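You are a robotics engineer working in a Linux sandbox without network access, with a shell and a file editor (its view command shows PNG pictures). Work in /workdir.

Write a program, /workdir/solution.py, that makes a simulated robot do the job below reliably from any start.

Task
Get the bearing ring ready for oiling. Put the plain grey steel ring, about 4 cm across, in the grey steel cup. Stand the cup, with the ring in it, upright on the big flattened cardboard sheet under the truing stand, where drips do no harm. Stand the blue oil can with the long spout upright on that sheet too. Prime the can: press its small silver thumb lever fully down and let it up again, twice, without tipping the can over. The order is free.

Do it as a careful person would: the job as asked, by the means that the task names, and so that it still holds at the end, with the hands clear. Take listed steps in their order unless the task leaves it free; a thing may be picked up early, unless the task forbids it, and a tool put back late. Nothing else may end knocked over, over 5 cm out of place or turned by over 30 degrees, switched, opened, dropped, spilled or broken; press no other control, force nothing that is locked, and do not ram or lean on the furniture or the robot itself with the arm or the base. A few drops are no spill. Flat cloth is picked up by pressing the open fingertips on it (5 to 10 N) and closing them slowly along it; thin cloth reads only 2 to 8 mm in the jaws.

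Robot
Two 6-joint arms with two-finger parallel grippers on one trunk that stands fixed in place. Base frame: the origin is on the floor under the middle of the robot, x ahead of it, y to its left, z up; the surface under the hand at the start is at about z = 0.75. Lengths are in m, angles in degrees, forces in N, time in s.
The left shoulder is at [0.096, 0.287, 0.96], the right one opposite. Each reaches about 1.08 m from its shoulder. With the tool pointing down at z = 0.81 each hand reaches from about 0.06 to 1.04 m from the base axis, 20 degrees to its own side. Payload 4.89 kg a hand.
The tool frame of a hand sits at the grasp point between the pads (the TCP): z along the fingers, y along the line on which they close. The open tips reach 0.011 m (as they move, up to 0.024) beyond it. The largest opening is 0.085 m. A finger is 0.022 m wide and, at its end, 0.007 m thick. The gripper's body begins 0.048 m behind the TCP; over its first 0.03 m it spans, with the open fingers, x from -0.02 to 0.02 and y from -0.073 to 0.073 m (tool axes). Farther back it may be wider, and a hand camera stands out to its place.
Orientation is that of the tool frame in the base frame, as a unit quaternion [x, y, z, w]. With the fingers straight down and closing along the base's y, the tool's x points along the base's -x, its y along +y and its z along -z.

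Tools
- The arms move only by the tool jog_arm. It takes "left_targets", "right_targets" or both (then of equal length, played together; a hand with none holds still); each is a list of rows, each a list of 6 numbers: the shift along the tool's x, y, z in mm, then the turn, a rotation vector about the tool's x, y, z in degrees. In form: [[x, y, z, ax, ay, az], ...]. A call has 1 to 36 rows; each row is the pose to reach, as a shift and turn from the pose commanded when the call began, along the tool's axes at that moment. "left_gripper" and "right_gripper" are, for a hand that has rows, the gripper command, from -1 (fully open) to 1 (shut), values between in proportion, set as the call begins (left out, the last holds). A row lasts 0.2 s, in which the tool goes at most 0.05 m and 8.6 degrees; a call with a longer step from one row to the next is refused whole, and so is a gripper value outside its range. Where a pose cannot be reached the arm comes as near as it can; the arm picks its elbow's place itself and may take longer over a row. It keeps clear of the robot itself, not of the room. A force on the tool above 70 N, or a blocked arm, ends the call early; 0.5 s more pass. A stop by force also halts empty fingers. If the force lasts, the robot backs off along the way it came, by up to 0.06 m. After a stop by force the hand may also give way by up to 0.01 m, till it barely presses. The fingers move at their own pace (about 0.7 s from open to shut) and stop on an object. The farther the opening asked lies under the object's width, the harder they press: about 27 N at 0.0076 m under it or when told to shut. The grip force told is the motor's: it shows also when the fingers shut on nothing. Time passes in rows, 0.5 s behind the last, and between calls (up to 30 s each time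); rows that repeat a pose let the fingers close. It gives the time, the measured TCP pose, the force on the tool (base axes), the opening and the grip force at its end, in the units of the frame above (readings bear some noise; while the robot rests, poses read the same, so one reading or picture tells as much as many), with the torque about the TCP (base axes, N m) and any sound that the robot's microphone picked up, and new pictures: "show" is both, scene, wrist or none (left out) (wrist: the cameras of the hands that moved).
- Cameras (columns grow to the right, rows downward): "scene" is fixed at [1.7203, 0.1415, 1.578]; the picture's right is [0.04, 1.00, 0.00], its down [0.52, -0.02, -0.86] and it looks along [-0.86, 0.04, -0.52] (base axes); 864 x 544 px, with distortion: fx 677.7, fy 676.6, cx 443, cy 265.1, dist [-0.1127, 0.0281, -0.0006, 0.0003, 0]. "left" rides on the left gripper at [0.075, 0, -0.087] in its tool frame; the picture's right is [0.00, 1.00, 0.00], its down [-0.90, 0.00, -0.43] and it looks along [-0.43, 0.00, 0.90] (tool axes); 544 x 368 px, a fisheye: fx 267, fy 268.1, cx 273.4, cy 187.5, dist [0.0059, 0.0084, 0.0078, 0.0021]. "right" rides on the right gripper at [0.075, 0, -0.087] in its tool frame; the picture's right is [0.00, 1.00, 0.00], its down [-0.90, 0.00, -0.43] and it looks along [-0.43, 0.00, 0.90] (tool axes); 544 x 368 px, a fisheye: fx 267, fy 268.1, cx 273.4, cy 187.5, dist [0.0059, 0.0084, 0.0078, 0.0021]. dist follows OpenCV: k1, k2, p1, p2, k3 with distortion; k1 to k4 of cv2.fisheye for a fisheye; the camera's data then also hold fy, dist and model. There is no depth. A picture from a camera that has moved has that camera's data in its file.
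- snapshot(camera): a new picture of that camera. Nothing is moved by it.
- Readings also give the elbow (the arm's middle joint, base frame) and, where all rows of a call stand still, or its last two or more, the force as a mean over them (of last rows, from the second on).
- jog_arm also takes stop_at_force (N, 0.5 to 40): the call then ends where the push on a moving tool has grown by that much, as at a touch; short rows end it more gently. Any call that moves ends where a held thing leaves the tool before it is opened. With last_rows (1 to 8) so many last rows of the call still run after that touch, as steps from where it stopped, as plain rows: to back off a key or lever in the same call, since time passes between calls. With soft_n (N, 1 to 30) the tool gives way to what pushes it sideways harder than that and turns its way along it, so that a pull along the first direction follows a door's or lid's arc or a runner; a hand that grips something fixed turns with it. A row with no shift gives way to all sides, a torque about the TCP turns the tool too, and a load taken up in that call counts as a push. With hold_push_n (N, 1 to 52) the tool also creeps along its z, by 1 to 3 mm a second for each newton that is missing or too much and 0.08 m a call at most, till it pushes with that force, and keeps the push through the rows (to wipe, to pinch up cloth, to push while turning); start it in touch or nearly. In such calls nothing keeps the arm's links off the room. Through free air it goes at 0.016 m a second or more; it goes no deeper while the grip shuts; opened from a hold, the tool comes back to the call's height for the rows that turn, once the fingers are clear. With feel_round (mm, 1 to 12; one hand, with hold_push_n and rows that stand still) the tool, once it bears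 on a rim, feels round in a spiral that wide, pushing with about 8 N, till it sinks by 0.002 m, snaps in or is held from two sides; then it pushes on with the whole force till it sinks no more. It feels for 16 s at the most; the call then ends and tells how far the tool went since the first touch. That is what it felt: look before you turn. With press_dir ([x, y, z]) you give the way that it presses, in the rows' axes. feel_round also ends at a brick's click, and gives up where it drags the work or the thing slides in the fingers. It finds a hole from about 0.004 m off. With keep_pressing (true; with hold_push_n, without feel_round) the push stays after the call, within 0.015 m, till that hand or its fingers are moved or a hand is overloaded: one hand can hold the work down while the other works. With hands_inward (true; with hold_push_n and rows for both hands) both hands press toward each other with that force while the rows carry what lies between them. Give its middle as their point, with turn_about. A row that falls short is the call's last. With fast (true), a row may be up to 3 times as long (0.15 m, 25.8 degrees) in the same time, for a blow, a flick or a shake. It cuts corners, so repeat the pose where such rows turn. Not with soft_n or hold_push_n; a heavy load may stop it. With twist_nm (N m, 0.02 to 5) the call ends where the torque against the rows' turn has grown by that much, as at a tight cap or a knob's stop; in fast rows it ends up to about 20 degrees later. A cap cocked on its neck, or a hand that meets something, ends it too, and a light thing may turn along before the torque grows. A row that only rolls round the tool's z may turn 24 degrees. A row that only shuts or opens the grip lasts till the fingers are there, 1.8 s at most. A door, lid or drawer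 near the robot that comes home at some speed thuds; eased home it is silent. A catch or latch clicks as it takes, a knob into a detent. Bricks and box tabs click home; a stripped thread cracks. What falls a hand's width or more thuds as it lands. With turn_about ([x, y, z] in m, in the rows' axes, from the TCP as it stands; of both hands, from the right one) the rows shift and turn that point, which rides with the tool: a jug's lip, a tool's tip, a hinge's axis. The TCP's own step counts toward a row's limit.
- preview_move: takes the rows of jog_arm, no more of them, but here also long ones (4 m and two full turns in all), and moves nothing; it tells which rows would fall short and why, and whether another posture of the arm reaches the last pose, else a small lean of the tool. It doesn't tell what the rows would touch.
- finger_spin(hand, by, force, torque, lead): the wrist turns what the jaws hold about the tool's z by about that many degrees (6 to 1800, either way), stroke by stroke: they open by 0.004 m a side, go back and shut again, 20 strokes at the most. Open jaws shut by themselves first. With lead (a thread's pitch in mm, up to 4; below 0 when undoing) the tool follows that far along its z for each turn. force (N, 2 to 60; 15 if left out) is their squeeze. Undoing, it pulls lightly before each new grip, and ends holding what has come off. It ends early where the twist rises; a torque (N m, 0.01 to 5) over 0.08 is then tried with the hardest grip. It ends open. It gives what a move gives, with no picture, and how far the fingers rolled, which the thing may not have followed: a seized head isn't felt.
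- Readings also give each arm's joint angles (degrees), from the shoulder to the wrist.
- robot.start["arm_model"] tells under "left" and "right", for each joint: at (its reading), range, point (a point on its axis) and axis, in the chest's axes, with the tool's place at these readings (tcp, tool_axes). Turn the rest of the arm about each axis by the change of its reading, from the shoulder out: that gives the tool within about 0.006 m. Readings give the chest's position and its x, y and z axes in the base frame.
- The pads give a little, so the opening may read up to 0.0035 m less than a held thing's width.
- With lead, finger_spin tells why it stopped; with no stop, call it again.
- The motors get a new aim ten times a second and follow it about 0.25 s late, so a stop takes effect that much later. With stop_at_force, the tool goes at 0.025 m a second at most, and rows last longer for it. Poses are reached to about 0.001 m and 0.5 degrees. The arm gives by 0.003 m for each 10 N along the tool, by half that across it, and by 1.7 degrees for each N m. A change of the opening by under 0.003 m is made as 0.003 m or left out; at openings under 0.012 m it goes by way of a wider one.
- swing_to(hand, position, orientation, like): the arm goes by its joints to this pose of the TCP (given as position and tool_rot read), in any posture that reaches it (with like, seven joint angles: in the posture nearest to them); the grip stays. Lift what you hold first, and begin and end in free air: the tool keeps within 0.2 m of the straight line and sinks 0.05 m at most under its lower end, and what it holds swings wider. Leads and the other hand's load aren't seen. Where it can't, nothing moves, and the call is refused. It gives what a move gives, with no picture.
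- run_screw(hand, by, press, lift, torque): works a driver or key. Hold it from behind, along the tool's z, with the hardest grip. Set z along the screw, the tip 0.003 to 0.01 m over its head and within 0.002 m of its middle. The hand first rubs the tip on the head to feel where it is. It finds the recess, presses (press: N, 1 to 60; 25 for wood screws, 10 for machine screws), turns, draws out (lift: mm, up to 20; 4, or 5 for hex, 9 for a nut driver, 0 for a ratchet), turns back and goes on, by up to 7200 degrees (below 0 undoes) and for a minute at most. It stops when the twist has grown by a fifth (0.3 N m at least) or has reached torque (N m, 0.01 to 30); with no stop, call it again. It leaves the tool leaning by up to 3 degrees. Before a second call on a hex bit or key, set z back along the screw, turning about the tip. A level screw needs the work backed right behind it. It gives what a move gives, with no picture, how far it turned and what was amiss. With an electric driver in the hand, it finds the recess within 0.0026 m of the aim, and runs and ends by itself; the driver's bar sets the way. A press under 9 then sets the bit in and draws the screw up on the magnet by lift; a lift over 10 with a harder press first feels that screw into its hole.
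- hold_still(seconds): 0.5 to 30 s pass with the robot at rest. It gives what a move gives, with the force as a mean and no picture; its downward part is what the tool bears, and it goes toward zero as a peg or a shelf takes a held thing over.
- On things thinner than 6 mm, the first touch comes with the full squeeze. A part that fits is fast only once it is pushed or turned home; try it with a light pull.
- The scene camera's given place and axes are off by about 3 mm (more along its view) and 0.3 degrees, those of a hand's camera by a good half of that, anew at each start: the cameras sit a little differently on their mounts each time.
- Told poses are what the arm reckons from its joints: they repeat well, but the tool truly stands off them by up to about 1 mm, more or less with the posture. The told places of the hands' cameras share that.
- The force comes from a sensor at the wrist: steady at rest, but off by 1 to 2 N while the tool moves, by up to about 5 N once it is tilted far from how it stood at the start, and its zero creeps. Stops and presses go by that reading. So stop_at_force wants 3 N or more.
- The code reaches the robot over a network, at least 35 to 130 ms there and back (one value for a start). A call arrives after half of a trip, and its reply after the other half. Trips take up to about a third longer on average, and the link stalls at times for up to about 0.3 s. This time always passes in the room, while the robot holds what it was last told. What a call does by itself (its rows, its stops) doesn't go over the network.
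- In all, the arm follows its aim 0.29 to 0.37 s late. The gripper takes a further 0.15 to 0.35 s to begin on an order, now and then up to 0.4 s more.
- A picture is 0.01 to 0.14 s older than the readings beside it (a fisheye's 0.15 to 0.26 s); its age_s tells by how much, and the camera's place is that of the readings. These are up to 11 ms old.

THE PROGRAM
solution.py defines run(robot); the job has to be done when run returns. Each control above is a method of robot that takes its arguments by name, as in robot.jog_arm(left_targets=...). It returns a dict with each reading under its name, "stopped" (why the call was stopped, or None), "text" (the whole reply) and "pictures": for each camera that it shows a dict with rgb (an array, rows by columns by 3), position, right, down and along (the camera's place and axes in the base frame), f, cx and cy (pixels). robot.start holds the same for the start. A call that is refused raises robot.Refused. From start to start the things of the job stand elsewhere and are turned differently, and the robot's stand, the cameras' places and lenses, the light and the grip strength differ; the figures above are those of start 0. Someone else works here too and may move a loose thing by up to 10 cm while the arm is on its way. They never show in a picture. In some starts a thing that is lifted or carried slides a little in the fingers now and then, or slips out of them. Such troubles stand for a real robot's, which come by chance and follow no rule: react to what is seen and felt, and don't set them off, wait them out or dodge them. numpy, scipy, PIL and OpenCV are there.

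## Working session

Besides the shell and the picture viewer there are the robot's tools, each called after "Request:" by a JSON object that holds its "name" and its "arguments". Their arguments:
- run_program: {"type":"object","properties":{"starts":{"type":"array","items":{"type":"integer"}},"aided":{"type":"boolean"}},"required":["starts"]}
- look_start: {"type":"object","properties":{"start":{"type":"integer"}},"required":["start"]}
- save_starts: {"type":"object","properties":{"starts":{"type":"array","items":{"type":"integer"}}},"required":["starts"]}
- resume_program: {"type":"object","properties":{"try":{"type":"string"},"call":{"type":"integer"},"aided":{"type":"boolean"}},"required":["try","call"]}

Start 0 reads:
t: 0.0
left_position: [0.5665, 0.4183, 1.0695]
left_tool_rot: [0.0, 1.0, 0.0, 0.0]
left_wrist_force: [0.0, 0.0, 0.0]
left_ft_torque: [0.0, 0.0, 0.0]
left_width: 0.0853
left_grasp_force: 0.0
left_joint angles: [-15.1, 0.4, 0.0, 100.4, 100.8, 90.0, -15.1]
left_elbow: [0.065, 0.414, 1.3852]
right_position: [0.4687, -0.0739, 1.1514]
right_tool_rot: [0.0, 1.0, 0.0, 0.0]
right_wrist_force: [0.0, 0.0, 0.0]
right_ft_torque: [0.0, 0.0, 0.0]
right_width: 0.0853
right_grasp_force: 0.0
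right_joint angles: [25.8, 3.6, 0.0, 85.1, 88.7, 90.0, 25.8]
right_elbow: [0.0809, -0.4018, 1.384]
chest position: [0.0001, 0.0001, 0.9601]
chest axes: [[1.0, 0.0, 0.0], [0.0, 1.0, 0.0], [0.0, 0.0, 1.0]]
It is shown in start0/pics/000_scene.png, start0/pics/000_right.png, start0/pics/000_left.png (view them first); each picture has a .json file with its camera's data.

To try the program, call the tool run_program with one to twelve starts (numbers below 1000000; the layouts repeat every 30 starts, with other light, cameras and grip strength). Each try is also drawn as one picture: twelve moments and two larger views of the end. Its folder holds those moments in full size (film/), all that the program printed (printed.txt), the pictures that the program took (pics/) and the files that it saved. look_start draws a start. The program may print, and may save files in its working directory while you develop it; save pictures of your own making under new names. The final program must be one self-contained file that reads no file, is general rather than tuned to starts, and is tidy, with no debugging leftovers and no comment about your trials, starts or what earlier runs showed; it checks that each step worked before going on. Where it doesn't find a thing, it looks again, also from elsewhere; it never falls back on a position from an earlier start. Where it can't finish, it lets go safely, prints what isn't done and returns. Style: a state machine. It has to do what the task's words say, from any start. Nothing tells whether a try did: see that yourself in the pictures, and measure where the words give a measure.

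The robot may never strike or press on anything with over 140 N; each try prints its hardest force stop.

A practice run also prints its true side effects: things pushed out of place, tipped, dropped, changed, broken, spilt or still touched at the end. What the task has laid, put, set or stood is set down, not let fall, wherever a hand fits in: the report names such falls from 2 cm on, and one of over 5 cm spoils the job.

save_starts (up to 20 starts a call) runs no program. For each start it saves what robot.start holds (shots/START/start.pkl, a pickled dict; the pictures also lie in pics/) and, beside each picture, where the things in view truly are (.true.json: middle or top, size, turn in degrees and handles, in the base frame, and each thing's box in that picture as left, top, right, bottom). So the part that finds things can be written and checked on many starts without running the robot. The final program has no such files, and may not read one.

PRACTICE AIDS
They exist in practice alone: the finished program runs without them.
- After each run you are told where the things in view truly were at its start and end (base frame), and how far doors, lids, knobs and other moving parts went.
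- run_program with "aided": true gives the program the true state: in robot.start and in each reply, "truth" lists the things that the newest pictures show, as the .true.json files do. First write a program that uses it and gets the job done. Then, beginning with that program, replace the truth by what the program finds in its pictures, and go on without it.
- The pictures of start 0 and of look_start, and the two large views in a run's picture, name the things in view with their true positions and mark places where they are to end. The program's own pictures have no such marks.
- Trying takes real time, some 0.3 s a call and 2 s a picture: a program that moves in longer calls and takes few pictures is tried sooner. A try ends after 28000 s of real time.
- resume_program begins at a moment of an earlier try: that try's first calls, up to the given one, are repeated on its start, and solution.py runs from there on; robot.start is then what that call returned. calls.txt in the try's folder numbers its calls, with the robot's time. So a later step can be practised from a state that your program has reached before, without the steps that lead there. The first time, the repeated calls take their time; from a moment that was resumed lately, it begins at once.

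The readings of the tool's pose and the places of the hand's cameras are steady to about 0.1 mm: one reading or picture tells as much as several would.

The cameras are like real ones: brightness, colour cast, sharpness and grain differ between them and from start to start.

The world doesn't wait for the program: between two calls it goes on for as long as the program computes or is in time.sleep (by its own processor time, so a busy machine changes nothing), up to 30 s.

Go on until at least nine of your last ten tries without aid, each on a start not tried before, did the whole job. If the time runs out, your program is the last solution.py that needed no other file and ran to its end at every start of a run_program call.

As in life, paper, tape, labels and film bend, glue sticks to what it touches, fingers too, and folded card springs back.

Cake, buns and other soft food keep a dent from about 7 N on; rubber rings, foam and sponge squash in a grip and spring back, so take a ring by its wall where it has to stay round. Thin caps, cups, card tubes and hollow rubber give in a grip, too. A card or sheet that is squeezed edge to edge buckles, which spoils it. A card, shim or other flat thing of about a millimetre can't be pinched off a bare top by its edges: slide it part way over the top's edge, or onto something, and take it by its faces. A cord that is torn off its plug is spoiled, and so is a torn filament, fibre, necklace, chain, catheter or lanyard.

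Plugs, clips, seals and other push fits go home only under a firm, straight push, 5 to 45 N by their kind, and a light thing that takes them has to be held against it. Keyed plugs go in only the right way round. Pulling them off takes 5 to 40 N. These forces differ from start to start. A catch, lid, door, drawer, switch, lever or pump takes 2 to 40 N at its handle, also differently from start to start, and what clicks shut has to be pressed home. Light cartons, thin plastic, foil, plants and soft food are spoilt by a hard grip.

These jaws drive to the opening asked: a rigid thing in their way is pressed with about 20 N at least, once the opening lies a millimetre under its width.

```bash
cd /workdir; ls -laR . | head -50; cat start0/pics/*.json; python3 --version; nproc; free -g
```

```text
.:
total 16
drwxr-xr-x  4 agent agent 4096 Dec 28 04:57 .
drwxr-xr-x 22 root  root  4096 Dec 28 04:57 ..
drwxr-xr-x  2 agent agent 4096 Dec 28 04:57 pics
drwxr-xr-x  3 agent agent 4096 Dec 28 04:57 start0

./pics:
total 8
drwxr-xr-x 2 agent agent 4096 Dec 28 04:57 .
drwxr-xr-x 4 agent agent 4096 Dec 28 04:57 ..

./start0:
total 12
drwxr-xr-x 3 agent agent 4096 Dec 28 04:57 .
drwxr-xr-x 4 agent agent 4096 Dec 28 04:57 ..
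drwxr-xr-x 2 agent agent 4096 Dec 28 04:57 pics

./start0/pics:
total 1252
drwxr-xr-x 2 agent agent   4096 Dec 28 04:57 .
drwxr-xr-x 3 agent agent   4096 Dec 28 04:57 ..
-rw-r--r-- 1 agent agent    270 Jan  1  1970 000_left.json
-rw-r--r-- 1 agent agent 306745 Jan  1  1970 000_left.png
-rw-r--r-- 1 agent agent    272 Jan  1  1970 000_right.json
-rw-r--r-- 1 agent agent 290687 Jan  1  1970 000_right.png
-rw-r--r-- 1 agent agent    275 Jan  1  1970 000_scene.json
-rw-r--r-- 1 agent agent 663003 Jan  1  1970 000_scene.png
{"position": [0.4905, 0.4174, 1.1572], "right": [-0.0002, 1.0, 0.0006], "down": [0.9032, -0.0001, 0.4291], "along": [0.4291, 0.0006, -0.9032], "f": 267.0, "cx": 273.4, "cy": 187.5, "fy": 268.1, "dist": [0.0059, 0.0084, 0.0078, 0.0021], "model": "fisheye", "age_s": 0.19}{"position": [0.3937, -0.0729, 1.2396], "right": [-0.0001, 1.0, 0.0005], "down": [0.9029, -0.0002, 0.4298], "along": [0.4298, 0.0005, -0.9029], "f": 267.0, "cx": 273.4, "cy": 187.5, "fy": 268.1, "dist": [0.0059, 0.0084, 0.0078, 0.0021], "model": "fisheye", "age_s": 0.159}{"position": [1.7203, 0.1415, 1.578], "right": [0.0425, 0.9991, 0.0], "down": [0.5151, -0.0219, -0.8569], "along": [-0.8561, 0.0364, -0.5155], "f": 677.7, "cx": 443.0, "cy": 265.1, "fy": 676.6, "dist": [-0.1127, 0.0281, -0.0006, 0.0003, 0], "model": "radial", "age_s": 0.119}Python 3.13.15
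2
               total        used        free      shared  buff/cache   available
Mem:               3           0           3           0           0           3
Swap:              0           0           0
```

View /workdir/start0/pics/000_scene.png

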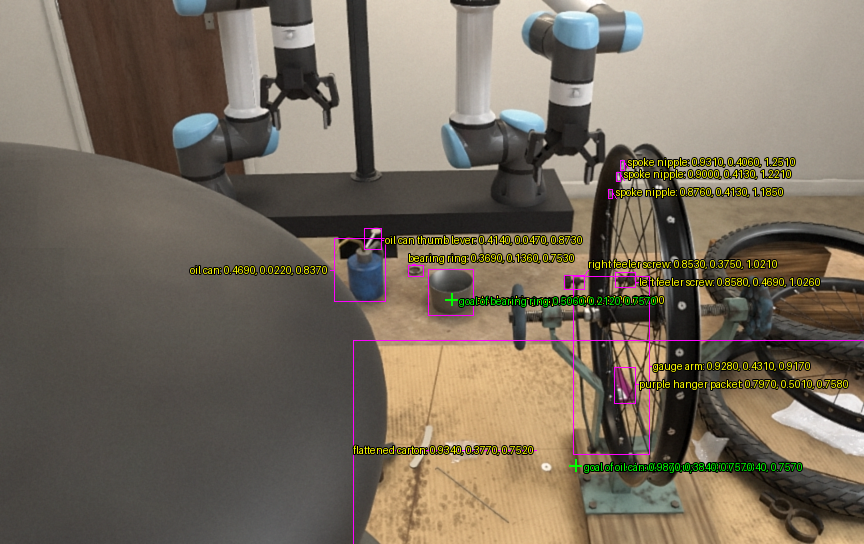

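View /workdir/start0/pics/000_left.png

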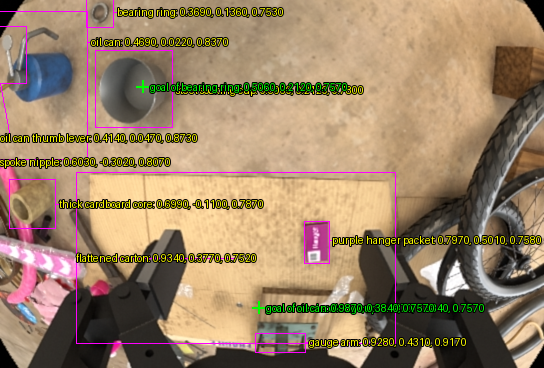

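View /workdir/start0/pics/000_right.png

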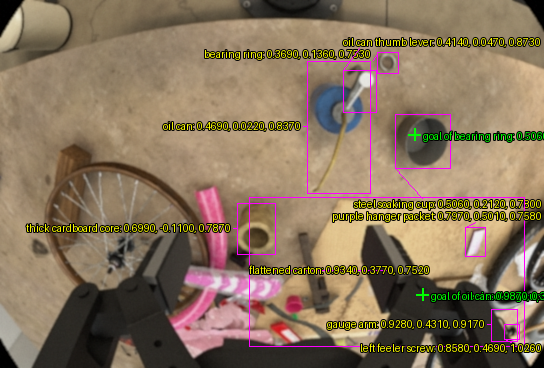

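Request:
{"name": "save_starts", "arguments": {"starts": [0,1,2,3,4,5,6,7,8,9,10,11,12,13,14,15,16,17,18,19]}}

```text
shots/0: start.pkl, pics/000_scene.true.json, pics/000_right.true.json, pics/000_left.true.json
shots/1: start.pkl, pics/000_scene.true.json, pics/000_right.true.json, pics/000_left.true.json
shots/2: start.pkl, pics/000_scene.true.json, pics/000_right.true.json, pics/000_left.true.json
shots/3: start.pkl, pics/000_scene.true.json, pics/000_right.true.json, pics/000_left.true.json
shots/4: start.pkl, pics/000_scene.true.json, pics/000_right.true.json, pics/000_left.true.json
shots/5: start.pkl, pics/000_scene.true.json, pics/000_right.true.json, pics/000_left.true.json
shots/6: start.pkl, pics/000_scene.true.json, pics/000_right.true.json, pics/000_left.true.json
shots/7: start.pkl, pics/000_scene.true.json, pics/000_right.true.json, pics/000_left.true.json
shots/8: start.pkl, pics/000_scene.true.json, pics/000_right.true.json, pics/000_left.true.json
shots/9: start.pkl, pics/000_scene.true.json, pics/000_right.true.json, pics/000_left.true.json
shots/10: start.pkl, pics/000_scene.true.json, pics/000_right.true.json, pics/000_left.true.json
shots/11: start.pkl, pics/000_scene.true.json, pics/000_right.true.json, pics/000_left.true.json
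shots/12: start.pkl, pics/000_scene.true.json, pics/000_right.true.json, pics/000_left.true.json
shots/13: start.pkl, pics/000_scene.true.json, pics/000_right.true.json, pics/000_left.true.json
shots/14: start.pkl, pics/000_scene.true.json, pics/000_right.true.json, pics/000_left.true.json
shots/15: start.pkl, pics/000_scene.true.json, pics/000_right.true.json, pics/000_left.true.json
shots/16: start.pkl, pics/000_scene.true.json, pics/000_right.true.json, pics/000_left.true.json
shots/17: start.pkl, pics/000_scene.true.json, pics/000_right.true.json, pics/000_left.true.json
shots/18: start.pkl, pics/000_scene.true.json, pics/000_right.true.json, pics/000_left.true.json
shots/19: start.pkl, pics/000_scene.true.json, pics/000_right.true.json, pics/000_left.true.json
```

Request:
{"name": "look_start", "arguments": {"start": 1}}

```text
t: 0.0
left_position: [0.5573, 0.2347, 1.0622]
left_tool_rot: [0.0, 1.0, 0.0, 0.0]
left_wrist_force: [0.0, 0.0, 0.0]
left_ft_torque: [0.0, 0.0, 0.0]
left_width: 0.0851
left_grasp_force: 0.1
left_joint angles: [5.8, 4.0, 0.0, 97.8, 101.8, 90.0, 5.8]
left_elbow: [0.0891, 0.4099, 1.3841]
right_position: [0.5097, -0.2322, 1.1274]
right_tool_rot: [0.001, 1.0, 0.0, 0.0]
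right_wrist_force: [0.0, 0.0, 0.0]
right_ft_torque: [0.0, 0.0, 0.0]
right_width: 0.0851
right_grasp_force: 0.0
right_joint angles: [6.7, -3.1, 0.0, 95.3, 92.2, 90.0, 6.8]
right_elbow: [0.0361, -0.416, 1.384]
chest position: [0.0001, -0.0, 0.9601]
chest axes: [[1.0, -0.0002, 0.0], [0.0002, 1.0, 0.0], [0.0, 0.0, 1.0]]
pictures: runs/002_start1/pics/000_scene.png, runs/002_start1/pics/000_right.png, runs/002_start1/pics/000_left.png
```

```bash
cd /workdir; ls -R shots/0; for c in scene left right; do cat shots/0/pics/000_$c.true.json; echo; done; python3 -c "
import pickle
d=pickle.load(open('shots/0/start.pkl','rb'))
for k,v in d.items():
    if k=='pictures':
        for c,p in v.items(): print(c,{a:(b if a!='rgb' else b.shape) for a,b in p.items()})
    else: print(k,repr(v))
"; pip list 2>/dev/null
```

```text
shots/0:
pics
start.pkl

shots/0/pics:
000_left.json
000_left.png
000_left.true.json
000_right.json
000_right.png
000_right.true.json
000_scene.json
000_scene.png
000_scene.true.json
{"time_s": 0.0, "things": [{"name": "bearing ring", "centre": [0.369, 0.136, 0.753], "size": [0.035, 0.035, 0.007], "yaw": -54.0, "tilt": 0, "foot_top_z": [0.75, 0.757], "box": [408, 265, 423, 276]}, {"name": "steel soaking cup", "centre": [0.506, 0.212, 0.78], "size": [0.096, 0.094, 0.06], "yaw": 117.0, "tilt": 0, "foot_top_z": [0.75, 0.81], "box": [428, 269, 473, 315]}, {"name": "flattened carton", "centre": [0.934, 0.377, 0.752], "size": [1.058, 0.559, 0.004], "yaw": -90.0, "tilt": 0, "foot_top_z": [0.75, 0.754], "box": [353, 340, 897, 558]}, {"name": "oil can", "centre": [0.469, 0.022, 0.837], "size": [0.197, 0.078, 0.174], "yaw": -25.0, "tilt": 0, "foot_top_z": [0.75, 0.924], "box": [334, 238, 385, 301]}, {"name": "oil can thumb lever", "centre": [0.414, 0.047, 0.873], "handles":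 [[0.402, 0.053, 0.879]], "moves": "turns", "axis": [-0.42, -0.91, 0.0], "pivot": [0.448, 0.031, 0.86], "now": -0.0, "shut_open": [0.0, 22.0], "box": [364, 228, 381, 249]}, {"name": "right feeler screw", "centre": [0.853, 0.375, 1.021], "handles": [[0.853, 0.373, 1.021]], "moves": "turns", "axis": [0.06, 1.0, 0.05], "pivot": [0.854, 0.401, 1.023], "now": -0.0, "shut_open": [2160.0, -1440.0], "box": [564, 275, 584, 289]}, {"name": "left feeler screw", "centre": [0.858, 0.469, 1.026], "handles": [[0.858, 0.471, 1.026]], "moves": "turns", "axis": [-0.06, -1.0, -0.05], "pivot": [0.857, 0.443, 1.025], "now": 0.0, "shut_open": [2160.0, -1440.0], "box": [615, 272, 635, 287]}, {"name": "spoke nipple", "centre": [0.876, 0.413, 1.185], "moves": "turns", "axis": [0.89, -0.04, -0.46], "pivot": [0.875, 0.413, 1.186], "now": -270.0, "shut_open": [720.0, -900.0], "box": [608, 189, 612, 198]}, {"name": "spoke nipple", "centre": [0.9, 0.413, 1.221], "moves": "turns", "axis": [0.77, -0.02, -0.64], "pivot": [0.899, 0.413, 1.223], "now": -60.0, "shut_open": [720.0, -900.0], "box": [616, 172, 620, 181]}, {"name": "gauge arm", "centre": [0.928, 0.431, 0.917], "handles": [[0.858, 0.457, 0.995]], "moves": "turns", "axis": [-0.06, -1.0, -0.05], "pivot": [1.029, 0.437, 0.839], "now": 0.5, "shut_open": [0.0, 32.0], "box": [573, 276, 649, 454]}, {"name": "purple hanger packet", "centre": [0.797, 0.501, 0.758], "size": [0.09, 0.045, 0.008], "yaw": -174.0, "tilt": 0, "foot_top_z": [0.754, 0.762], "box": [614, 367, 635, 403]}, {"name": "spoke nipple", "centre": [0.931, 0.406, 1.251], "moves": "turns", "axis": [0.6, 0.0, -0.8], "pivot": [0.93, 0.406, 1.253], "now": -360.0, "shut_open": [720.0, -900.0], "box": [620, 160, 624, 170]}, {"name": "thick cardboard core", "centre": [0.699, -0.11, 0.787], "size":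 [0.074, 0.07, 0.075], "yaw": -90.0, "tilt": 0, "foot_top_z": [0.75, 0.825]}, {"name": "spoke nipple", "centre": [0.603, -0.302, 0.807], "moves": "turns", "axis": [0.77, -0.63, 0.09], "pivot": [0.601, -0.301, 0.807], "now": 0.0, "shut_open": [720.0, -900.0]}]}
{"time_s": 0.0, "things": [{"name": "bearing ring", "centre": [0.369, 0.136, 0.753], "size": [0.035, 0.035, 0.007], "yaw": -54.0, "tilt": 0, "foot_top_z": [0.75, 0.757], "box": [86, -2, 113, 27]}, {"name": "steel soaking cup", "centre": [0.506, 0.212, 0.78], "size": [0.096, 0.094, 0.06], "yaw": 117.0, "tilt": 0, "foot_top_z": [0.75, 0.81], "box": [95, 50, 172, 127]}, {"name": "flattened carton", "centre": [0.934, 0.377, 0.752], "size": [1.058, 0.559, 0.004], "yaw": -90.0, "tilt": 0, "foot_top_z": [0.75, 0.754], "box": [76, 172, 395, 343]}, {"name": "oil can", "centre": [0.469, 0.022, 0.837], "size": [0.197, 0.078, 0.174], "yaw": -25.0, "tilt": 0, "foot_top_z": [0.75, 0.924], "box": [-24, 11, 87, 159]}, {"name": "oil can thumb lever", "centre": [0.414, 0.047, 0.873], "handles": [[0.402, 0.053, 0.879]], "moves": "turns", "axis": [-0.42, -0.91, 0.0], "pivot": [0.448, 0.031, 0.86], "now": -0.0, "shut_open": [0.0, 22.0], "box": [-8, 26, 26, 83]}, {"name": "right feeler screw", "centre": [0.853, 0.375, 1.021], "handles": [[0.853, 0.373, 1.021]], "moves": "turns", "axis": [0.06, 1.0, 0.05], "pivot": [0.854, 0.401, 1.023], "now": -0.0, "shut_open": [2160.0, -1440.0]}, {"name": "left feeler screw", "centre": [0.858, 0.469, 1.026], "handles": [[0.858, 0.471, 1.026]], "moves": "turns", "axis": [-0.06, -1.0, -0.05], "pivot": [0.857, 0.443, 1.025], "now": 0.0, "shut_open": [2160.0, -1440.0]}, {"name": "spoke nipple", "centre": [0.876, 0.413, 1.185], "moves": "turns", "axis": [0.89, -0.04, -0.46], "pivot": [0.875, 0.413, 1.186],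 "now": -270.0, "shut_open": [720.0, -900.0]}, {"name": "spoke nipple", "centre": [0.9, 0.413, 1.221], "moves": "turns", "axis": [0.77, -0.02, -0.64], "pivot": [0.899, 0.413, 1.223], "now": -60.0, "shut_open": [720.0, -900.0]}, {"name": "gauge arm", "centre": [0.928, 0.431, 0.917], "handles": [[0.858, 0.457, 0.995]], "moves": "turns", "axis": [-0.06, -1.0, -0.05], "pivot": [1.029, 0.437, 0.839], "now": 0.5, "shut_open": [0.0, 32.0], "box": [255, 333, 305, 352]}, {"name": "purple hanger packet", "centre": [0.797, 0.501, 0.758], "size": [0.09, 0.045, 0.008], "yaw": -174.0, "tilt": 0, "foot_top_z": [0.754, 0.762], "box": [304, 221, 329, 263]}, {"name": "spoke nipple", "centre": [0.931, 0.406, 1.251], "moves": "turns", "axis": [0.6, 0.0, -0.8], "pivot": [0.93, 0.406, 1.253], "now": -360.0, "shut_open": [720.0, -900.0]}, {"name": "thick cardboard core", "centre": [0.699, -0.11, 0.787], "size": [0.074, 0.07, 0.075], "yaw": -90.0, "tilt": 0, "foot_top_z": [0.75, 0.825], "box": [9, 179, 55, 228]}, {"name": "spoke nipple", "centre": [0.603, -0.302, 0.807], "moves": "turns", "axis": [0.77, -0.63, 0.09], "pivot": [0.601, -0.301, 0.807], "now": 0.0, "shut_open": [720.0, -900.0], "box": [-32, 163, -30, 166]}]}
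{"time_s": 0.0, "things": [{"name": "bearing ring", "centre": [0.369, 0.136, 0.753], "size": [0.035, 0.035, 0.007], "yaw": -54.0, "tilt": 0, "foot_top_z": [0.75, 0.757], "box": [377, 52, 398, 73]}, {"name": "steel soaking cup", "centre": [0.506, 0.212, 0.78], "size": [0.096, 0.094, 0.06], "yaw": 117.0, "tilt": 0, "foot_top_z": [0.75, 0.81], "box": [395, 114, 450, 168]}, {"name": "flattened carton", "centre": [0.934, 0.377, 0.752], "size": [1.058, 0.559, 0.004], "yaw": -90.0, "tilt": 0, "foot_top_z": [0.75, 0.754], "box": [249, 197, 524, 346]}, {"name": "oil can", "centre": [0.469, 0.022, 0.837], "size": [0.197, 0.078, 0.174], "yaw": -25.0, "tilt": 0, "foot_top_z": [0.75, 0.924], "box": [307, 61, 370, 193]}, {"name": "oil can thumb lever", "centre": [0.414, 0.047, 0.873], "handles": [[0.402, 0.053, 0.879]], "moves": "turns", "axis": [-0.42, -0.91, 0.0], "pivot": [0.448, 0.031, 0.86], "now": -0.0, "shut_open": [0.0, 22.0], "box": [343, 70, 376, 112]}, {"name": "right feeler screw", "centre": [0.853, 0.375, 1.021], "handles": [[0.853, 0.373, 1.021]], "moves": "turns", "axis": [0.06, 1.0, 0.05], "pivot": [0.854, 0.401, 1.023], "now": -0.0, "shut_open": [2160.0, -1440.0]}, {"name": "left feeler screw", "centre": [0.858, 0.469, 1.026], "handles": [[0.858, 0.471, 1.026]], "moves": "turns", "axis": [-0.06, -1.0, -0.05], "pivot": [0.857, 0.443, 1.025], "now": 0.0, "shut_open": [2160.0, -1440.0], "box": [504, 324, 519, 339]}, {"name": "spoke nipple", "centre": [0.876, 0.413, 1.185], "moves": "turns", "axis": [0.89, -0.04, -0.46], "pivot": [0.875, 0.413, 1.186], "now": -270.0, "shut_open": [720.0, -900.0]}, {"name": "spoke nipple", "centre": [0.9, 0.413, 1.221], "moves": "turns", "axis": [0.77, -0.02, -0.64], "pivot": [0.899, 0.413, 1.223], "now": -60.0, "shut_open": [720.0, -900.0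]}, {"name": "gauge arm", "centre": [0.928, 0.431, 0.917], "handles": [[0.858, 0.457, 0.995]], "moves": "turns", "axis": [-0.06, -1.0, -0.05], "pivot": [1.029, 0.437, 0.839], "now": 0.5, "shut_open": [0.0, 32.0], "box": [491, 309, 517, 341]}, {"name": "purple hanger packet", "centre": [0.797, 0.501, 0.758], "size": [0.09, 0.045, 0.008], "yaw": -174.0, "tilt": 0, "foot_top_z": [0.754, 0.762], "box": [465, 227, 485, 256]}, {"name": "spoke nipple", "centre": [0.931, 0.406, 1.251], "moves": "turns", "axis": [0.6, 0.0, -0.8], "pivot": [0.93, 0.406, 1.253], "now": -360.0, "shut_open": [720.0, -900.0]}, {"name": "thick cardboard core", "centre": [0.699, -0.11, 0.787], "size": [0.074, 0.07, 0.075], "yaw": -90.0, "tilt": 0, "foot_top_z": [0.75, 0.825], "box": [237, 203, 275, 254]}, {"name": "spoke nipple", "centre": [0.603, -0.302, 0.807], "moves": "turns", "axis": [0.77, -0.63, 0.09], "pivot": [0.601, -0.301, 0.807], "now": 0.0, "shut_open": [720.0, -900.0]}]}
stopped None
text 't: 0.0\nleft_position: [0.5665, 0.4183, 1.0695]\nleft_tool_rot: [0.0, 1.0, 0.0, 0.0]\nleft_wrist_force: [0.0, 0.0, 0.0]\nleft_ft_torque: [0.0, 0.0, 0.0]\nleft_width: 0.0853\nleft_grasp_force: 0.0\nleft_joint angles: [-15.1, 0.4, 0.0, 100.4, 100.8, 90.0, -15.1]\nleft_elbow: [0.065, 0.414, 1.3852]\nright_position: [0.4687, -0.0739, 1.1514]\nright_tool_rot: [0.0, 1.0, 0.0, 0.0]\nright_wrist_force: [0.0, 0.0, 0.0]\nright_ft_torque: [0.0, 0.0, 0.0]\nright_width: 0.0853\nright_grasp_force: 0.0\nright_joint angles: [25.8, 3.6, 0.0, 85.1, 88.7, 90.0, 25.8]\nright_elbow: [0.0809, -0.4018, 1.384]\nchest position: [0.0001, 0.0001, 0.9601]\nchest axes: [[1.0, 0.0, 0.0], [0.0, 1.0, 0.0], [0.0, 0.0, 1.0]]'
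t 0.0
left_position [0.5665, 0.4183, 1.0695]
left_tool_rot [0.0, 1.0, 0.0, 0.0]
left_wrist_force [0.0, 0.0, 0.0]
left_ft_torque [0.0, 0.0, 0.0]
left_width 0.0853
left_grasp_force 0.0
left_joint angles [-15.1, 0.4, 0.0, 100.4, 100.8, 90.0, -15.1]
left_elbow [0.065, 0.414, 1.3852]
right_position [0.4687, -0.0739, 1.1514]
right_tool_rot [0.0, 1.0, 0.0, 0.0]
right_wrist_force [0.0, 0.0, 0.0]
right_ft_torque [0.0, 0.0, 0.0]
right_width 0.0853
right_grasp_force 0.0
right_joint angles [25.8, 3.6, 0.0, 85.1, 88.7, 90.0, 25.8]
right_elbow [0.0809, -0.4018, 1.384]
chest position [0.0001, 0.0001, 0.9601]
chest axes [[1.0, 0.0, 0.0], [0.0, 1.0, 0.0], [0.0, 0.0, 1.0]]
scene {'position': array([1.7203, 0.1415, 1.578 ]), 'right': array([0.0425, 0.9991, 0.    ]), 'down': array([ 0.5151, -0.0219, -0.8569]), 'along': array([-0.8561,  0.0364, -0.5155]), 'f': 677.7, 'cx': 443.0, 'cy': 265.1, 'fy': 676.6, 'dist': array([-0.1127,  0.0281, -0.0006,  0.0003,  0.    ]), 'model': 'radial', 'age_s': 0.119, 'rgb': (544, 864, 3)}
right {'position': array([ 0.3937, -0.0729,  1.2396]), 'right': array([-1.e-04,  1.e+00,  5.e-04]), 'down': array([ 9.029e-01, -2.000e-04,  4.298e-01]), 'along': array([ 4.298e-01,  5.000e-04, -9.029e-01]), 'f': 267.0, 'cx': 273.4, 'cy': 187.5, 'fy': 268.1, 'dist': array([0.0059, 0.0084, 0.0078, 0.0021]), 'model': 'fisheye', 'age_s': 0.159, 'rgb': (368, 544, 3)}
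left {'position': array([0.4905, 0.4174, 1.1572]), 'right': array([-2.e-04,  1.e+00,  6.e-04]), 'down': array([ 9.032e-01, -1.000e-04,  4.291e-01]), 'along': array([ 4.291e-01,  6.000e-04, -9.032e-01]), 'f': 267.0, 'cx': 273.4, 'cy': 187.5, 'fy': 268.1, 'dist': array([0.0059, 0.0084, 0.0078, 0.0021]), 'model': 'fisheye', 'age_s': 0.19, 'rgb': (368, 544, 3)}
arm_model {'left': {'at': [-15.15, 0.44, 0.0, 100.36, 100.8, 90.0, -15.14], 'range': [[-170.0, 170.0], [-95.0, 112.0], [0.0, 0.0], [2.0, 164.0], [-66.0, 273.0], [-170.0, 170.0], [-175.0, 175.0]], 'point': [[0.06, 0.42, 0.0], [0.0961, 0.2868, 0.0], [0.0961, 0.2868, 0.0], [0.065, 0.4141, 0.425], [0.4367, 0.5147, 0.3515], [0.4699, 0.3921, 0.3515], [0.5664, 0.4183, 0.2515]], 'axis': [[0.0, 0.0, -1.0], [-0.2613, 0.9652, 0.0], [0.0, 0.0, 0.0], [-0.2613, 0.9652, 0.0], [0.2613, -0.9652, 0.0], [0.9652, 0.2613, -0.0001], [0.0001, 0.0, 1.0]], 'slides': [False, False, False, False, False, False, False], 'tcp': [0.5664, 0.4183, 0.1095], 'tool_axes': [[-1.0, -0.0002, 0.0001], [-0.0002, 1.0, 0.0], [-0.0001, 0.0, -1.0]]}, 'right': {'at': [25.79, 3.58, 0.0, 85.07, 88.68, 90.01, 25.78], 'range': [[-170.0, 170.0], [-95.0, 112.0], [0.0, 0.0], [2.0, 164.0], [-66.0, 273.0], [-170.0, 170.0], [-175.0, 175.0]], 'point': [[0.06, -0.42, 0.0], [0.0, -0.2957, 0.0], [0.0, -0.2957, 0.0], [0.0808, -0.4022, 0.4242], [0.4337, -0.2316, 0.4334], [0.3784, -0.1173, 0.4334], [0.4685, -0.0738, 0.3335]], 'axis': [[0.0, 0.0, 1.0], [-0.4351, 0.9004, 0.0], [0.0, 0.0, 0.0], [-0.4351, 0.9004, 0.0], [0.4351, -0.9004, 0.0], [-0.9004, -0.4351, -0.0005], [0.0006, 0.0001, -1.0]], 'slides': [False, False, False, False, False, False, False], 'tcp': [0.4686, -0.0738, 0.1914], 'tool_axes': [[-1.0, -0.0002, -0.0006], [-0.0002, 1.0, 0.0001], [0.0006, 0.0001, -1.0]]}}
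```

Request:
{"name": "save_starts", "arguments": {"starts": [20,21,22,23,24,25,26,27,28,29]}}

```text
shots/20: start.pkl, pics/000_scene.true.json, pics/000_right.true.json, pics/000_left.true.json
shots/21: start.pkl, pics/000_scene.true.json, pics/000_right.true.json, pics/000_left.true.json
shots/22: start.pkl, pics/000_scene.true.json, pics/000_right.true.json, pics/000_left.true.json
shots/23: start.pkl, pics/000_scene.true.json, pics/000_right.true.json, pics/000_left.true.json
shots/24: start.pkl, pics/000_scene.true.json, pics/000_right.true.json, pics/000_left.true.json
shots/25: start.pkl, pics/000_scene.true.json, pics/000_right.true.json, pics/000_left.true.json
shots/26: start.pkl, pics/000_scene.true.json, pics/000_right.true.json, pics/000_left.true.json
shots/27: start.pkl, pics/000_scene.true.json, pics/000_right.true.json, pics/000_left.true.json
shots/28: start.pkl, pics/000_scene.true.json, pics/000_right.true.json, pics/000_left.true.json
shots/29: start.pkl, pics/000_scene.true.json, pics/000_right.true.json, pics/000_left.true.json
```

```bash
cd /workdir; mkdir -p dev view; cat > dev/tab.py <<'E'
import json,pickle,numpy as np
for s in range(30):
    T={}
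    for c in ['scene','left','right']:
        for t in json.load(open(f'shots/{s}/pics/000_{c}.true.json'))['things']:
            T.setdefault(t['name'],t)
    d=pickle.load(open(f'shots/{s}/start.pkl','rb'))
    def f(n):
        t=T.get(n)
        return 'None' if t is None else f"{t['centre']} y{t.get('yaw')} s{t.get('size')}"
    print(s,'L',d['left_position'],'R',d['right_position'],'cam',d['pictures']['scene']['position'])
    for n in ['bearing ring','steel soaking cup','oil can','flattened carton','purple hanger packet','thick cardboard core']: print('   ',n[:9],f(n))
    t=T.get('oil can thumb lever'); print('    lever',t and (t['centre'],t['handles'],t['pivot'],t['axis'],t['shut_open']))
    print('    other',[n for n in T if n not in ['bearing ring','steel soaking cup','oil can','flattened carton','purple hanger packet','thick cardboard core','oil can thumb lever','spoke nipple','gauge arm','left feeler screw','right feeler screw']], T.get('gauge arm',{}).get('pivot'))
E
python3 dev/tab.py | head -90; python3 -c "
import numpy,scipy,cv2,PIL;print(numpy.__version__,scipy.__version__,cv2.__version__,PIL.__version__)"; python3 -c "import matplotlib"; python3 -c "import torch"; python3 -c "import sklearn"; which gcc g++
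```

```text
0 L [0.5665, 0.4183, 1.0695] R [0.4687, -0.0739, 1.1514] cam [1.7203 0.1415 1.578 ]
    bearing r [0.369, 0.136, 0.753] y-54.0 s[0.035, 0.035, 0.007]
    steel soa [0.506, 0.212, 0.78] y117.0 s[0.096, 0.094, 0.06]
    oil can [0.469, 0.022, 0.837] y-25.0 s[0.197, 0.078, 0.174]
    flattened [0.934, 0.377, 0.752] y-90.0 s[1.058, 0.559, 0.004]
    purple ha [0.797, 0.501, 0.758] y-174.0 s[0.09, 0.045, 0.008]
    thick car [0.699, -0.11, 0.787] y-90.0 s[0.074, 0.07, 0.075]
    lever ([0.414, 0.047, 0.873], [[0.402, 0.053, 0.879]], [0.448, 0.031, 0.86], [-0.42, -0.91, 0.0], [0.0, 22.0])
    other [] [1.029, 0.437, 0.839]
1 L [0.5573, 0.2347, 1.0622] R [0.5097, -0.2322, 1.1274] cam [ 1.2236 -0.489   1.8091]
    bearing r [0.367, 0.242, 0.753] y170.0 s[0.035, 0.035, 0.007]
    steel soa [0.388, -0.068, 0.78] y-122.0 s[0.096, 0.094, 0.06]
    oil can [0.337, -0.277, 0.837] y-172.0 s[0.197, 0.078, 0.174]
    flattened [0.834, 0.126, 0.752] y-90.0 s[1.058, 0.559, 0.004]
    purple ha [0.697, 0.251, 0.758] y-174.0 s[0.09, 0.045, 0.008]
    thick car [0.599, -0.36, 0.787] y-90.0 s[0.074, 0.07, 0.075]
    lever ([0.397, -0.269, 0.873], [[0.409, -0.267, 0.879]], [0.36, -0.274, 0.86], [-0.14, 0.99, 0.0], [0.0, 22.0])
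    other [] [0.929, 0.187, 0.839]
2 L [0.6274, 0.3314, 1.139] R [0.5854, -0.2045, 1.1357] cam [ 0.2358 -1.0809  1.8151]
    bearing r [0.421, -0.023, 0.753] y61.0 s[0.035, 0.035, 0.007]
    steel soa [0.3, 0.112, 0.78] y148.0 s[0.096, 0.094, 0.06]
    oil can [0.261, -0.245, 0.837] y-122.0 s[0.197, 0.078, 0.174]
    flattened [0.834, 0.226, 0.752] y-90.0 s[1.058, 0.559, 0.004]
    purple ha None
    thick car None
    lever ([0.293, -0.194, 0.873], [[0.3, -0.183, 0.879]], [0.273, -0.225, 0.86], [-0.85, 0.53, 0.0], [0.0, 22.0])
    other ['left axle cup', 'black bicycle wheel', 'hub flanges', 'black bicycle wheel axle'] [0.929, 0.287, 0.839]
3 L [0.5404, 0.3912, 1.1337] R [0.4731, -0.0339, 1.1024] cam [0.8277 1.2242 1.6266]
    bearing r [0.443, 0.272, 0.753] y-109.0 s[0.035, 0.035, 0.007]
    steel soa [0.332, 0.183, 0.78] y-66.0 s[0.096, 0.094, 0.06]
    oil can [0.32, -0.01, 0.837] y-93.0 s[0.197, 0.078, 0.174]
    flattened [0.834, 0.226, 0.752] y-90.0 s[1.058, 0.559, 0.004]
    purple ha [0.697, 0.351, 0.758] y-174.0 s[0.09, 0.045, 0.008]
    thick car [0.599, -0.26, 0.787] y-90.0 s[0.074, 0.07, 0.075]
    lever ([0.323, 0.05, 0.873], [[0.324, 0.063, 0.879]], [0.321, 0.013, 0.86], [-1.0, 0.05, 0.0], [0.0, 22.0])
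    other ['left axle cup', 'left handwheel', 'black bicycle wheel', 'hub flanges', 'wheel hub'] [0.929, 0.287, 0.839]
4 L [0.3334, 0.4499, 1.1568] R [0.474, 0.0051, 1.1507] cam [0.5415 1.4126 1.6195]
    bearing r [0.469, 0.466, 0.753] y-179.0 s[0.035, 0.035, 0.007]
    steel soa [0.324, 0.301, 0.78] y126.0 s[0.096, 0.094, 0.06]
    oil can [0.352, 0.108, 0.837] y121.0 s[0.197, 0.078, 0.174]
    flattened [0.884, 0.376, 0.752] y-90.0 s[1.058, 0.559, 0.004]
    purple ha None
    thick car [0.649, -0.11, 0.787] y-90.0 s[0.074, 0.07, 0.075]
    lever ([0.383, 0.056, 0.873], [[0.39, 0.045, 0.879]], [0.364, 0.088, 0.86], [0.86, 0.51, 0.0], [0.0, 22.0])
    other [] None
5 L [0.4981, 0.2573, 1.103] R [0.6261, -0.2068, 1.1094] cam [ 1.3559 -0.5302  1.7595]
    bearing r [0.431, 0.092, 0.753] y-49.0 s[0.035, 0.035, 0.007]
    steel soa [0.571, 0.28, 0.78] y-172.0 s[0.096, 0.094, 0.06]
    oil can [0.478, -0.243, 0.837] y-34.0 s[0.197, 0.078, 0.174]
    flattened [1.034, 0.226, 0.752] y-90.0 s[1.058, 0.559, 0.004]
    purple ha None
    thick car [0.799, -0.26, 0.787] y-90.0 s[0.074, 0.07, 0.075]
    lever ([0.429, -0.209, 0.873], [[0.418, -0.202, 0.879]], [0.459, -0.23, 0.86], [-0.56, -0.83, 0.0], [0.0, 22.0])
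    other ['black seat pin', 'wrapped pink chain guard'] None
6 L [0.5619, 0.4906, 1.0986] R [0.5505, -0.1049, 1.0914] cam [ 1.0465 -0.7384  1.5729]
    bearing r [0.284, 0.195, 0.753] y25.0 s[0.035, 0.035, 0.007]
    steel soa [0.413, 0.232, 0.78] y-107.0 s[0.096, 0.094, 0.06]
    oil can [0.328, -0.113, 0.837] y-137.0 s[0.197, 0.078, 0.174]
    flattened [0.834, 0.226, 0.752] y-90.0 s[1.058, 0.559, 0.004]
    purple ha [0.697, 0.351, 0.758] y-174.0 s[0.09, 0.045, 0.008]
    thick car [0.599, -0.26, 0.787] y-90.0 s[0.074, 0.07, 0.075]
    lever ([0.372, -0.072, 0.873], [[0.381, -0.064, 0.879]], [0.345, -0.098, 0.86], [-0.68, 0.73, 0.0], [0.0, 22.0])
    other ['20 inch knobbly tyre', 'pipe wrench'] [0.929, 0.287, 0.839]
7 L [0.4078, 0.472, 1.1229] R [0.56, 0.014, 1.0724] cam [1.6356 0.159  1.7685]
    bearing r [0.37, 0.425, 0.753] y-14.0 s[0.035, 0.035, 0.007]
    steel soa [0.399, 0.222, 0.78] y-46.0 s[0.096, 0.094, 0.06]
    oil can [0.432, -0.043, 0.837] y-33.0 s[0.197, 0.078, 0.174]
    flattened [0.984, 0.377, 0.752] y-90.0 s[1.058, 0.559, 0.004]
    purple ha None
    thick car [0.749, -0.11, 0.787] y-90.0 s[0.074, 0.07, 0.075]
    lever ([0.381, -0.01, 0.873], [[0.37, -0.003, 0.879]], [0.412, -0.031, 0.86], [-0.55, -0.84, 0.0], [0.0, 22.0])
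    other [] None
8 L [0.4355, 0.4107, 1.0901] R [0.4741, -0.0062, 1.1626] cam [1.7232 0.4133 2.0421]
    bearing r [0.44, 0.325, 0.753] y-155.0 s[0.035, 0.035, 0.007]
    steel soa [0.29, 0.199, 0.78] y23.0 s[0.096, 0.094, 0.06]
    oil can [0.333, -0.039, 0.837] y-107.0 s[0.197, 0.078, 0.174]
    flattened [0.834, 0.226, 0.752] y-90.0 s[1.058, 0.559, 0.004]
    purple ha [0.697, 0.351, 0.758] y-174.0 s[0.09, 0.045, 0.008]
    thick car None
    lever ([0.35, 0.018, 0.873], [[0.354, 0.03, 0.879]], [0.339, -0.017, 0.86], [-0.96, 0.29, 0.0], [0.0, 22.0])
    other [] [0.929, 0.287, 0.839]
9 L [0.294, 0.7684, 1.1265] R [0.4734, 0.0286, 1.1093] cam [ 1.476  -0.0185  1.6128]
    bearing r [0.448, 0.614, 0.753] y-76.0 s[0.035, 0.035, 0.007]
    steel soa [0.3, 0.191, 0.78] y89.0 s[0.096, 0.094, 0.06]
    oil can [0.443, 0.214, 0.837] y-102.0 s[0.197, 0.078, 0.174]
    flattened [0.834, 0.526, 0.752] y-90.0 s[1.058, 0.559, 0.004]
    purple ha None
    thick car [0.599, 0.04, 0.787] y-90.0 s[0.074, 0.07, 0.075]
    lever ([0.455, 0.273, 0.873], [[0.458, 0.286, 0.879]], [0.448, 0.237, 0.86], [-0.98, 0.21, 0.0], [0.0, 22.0])
    other ['wrapped pink chain guard', 'black seat pin', 'pink mudguard'] None
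2.3.5 1.16.1 4.12.0 12.3.0Traceback (most recent call last):
  File "/workdir/dev/tab.py", line 12, in <module>
    for n in ['bearing ring','steel soaking cup','oil can','flattened carton','purple hanger packet','thick cardboard core']: print('   ',n[:9],f(n))
                                                                                                                              ~~~~~^^^^^^^^^^^^^^^^^^
BrokenPipeError: [Errno 32] Broken pipe
Traceback (most recent call last):
  File "<string>", line 1, in <module>
    import matplotlib
ModuleNotFoundError: No module named 'matplotlib'
Traceback (most recent call last):
  File "<string>", line 1, in <module>
    import torch
ModuleNotFoundError: No module named 'torch'
Traceback (most recent call last):
  File "<string>", line 1, in <module>
    import sklearn
ModuleNotFoundError: No module named 'sklearn'
which: no gcc in (/usr/local/sbin:/usr/local/bin:/usr/sbin:/usr/bin:/sbin:/bin)
which: no g++ in (/usr/local/sbin:/usr/local/bin:/usr/sbin:/usr/bin:/sbin:/bin)
```

```bash
cd /workdir; cat > dev/sheet.py <<'E'
import sys,cv2,numpy as np
def sheet(files,out,cols,scale=1.0,labels=None):
    ims=[]
    for i,f in enumerate(files):
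        im=cv2.imread(f) if isinstance(f,str) else f
        im=cv2.resize(im,None,fx=scale,fy=scale,interpolation=cv2.INTER_AREA if scale<1 else cv2.INTER_CUBIC)
        if labels: cv2.putText(im,str(labels[i]),(4,18),0,0.6,(0,255,255),2)
        ims.append(im)
    h=max(i.shape[0] for i in ims); w=max(i.shape[1] for i in ims)
    rows=(len(ims)+cols-1)//cols
    S=np.zeros((rows*h,cols*w,3),np.uint8)
    for i,im in enumerate(ims): S[i//cols*h:i//cols*h+im.shape[0],i%cols*w:i%cols*w+im.shape[1]]=im
    cv2.imwrite(out,S)
E
cd dev; python3 -c "
from sheet import *
sheet([f'../shots/{s}/pics/000_scene.png' for s in range(12)],'../view/a.png',3,0.7,list(range(12)))
sheet([f'../shots/{s}/pics/000_{c}.png' for s in range(6) for c in ['right','left']],'../view/b.png',4,0.9,[f'{s}{c}' for s in range(6) for c in 'RL'])
"
```

```text
(no output)
```

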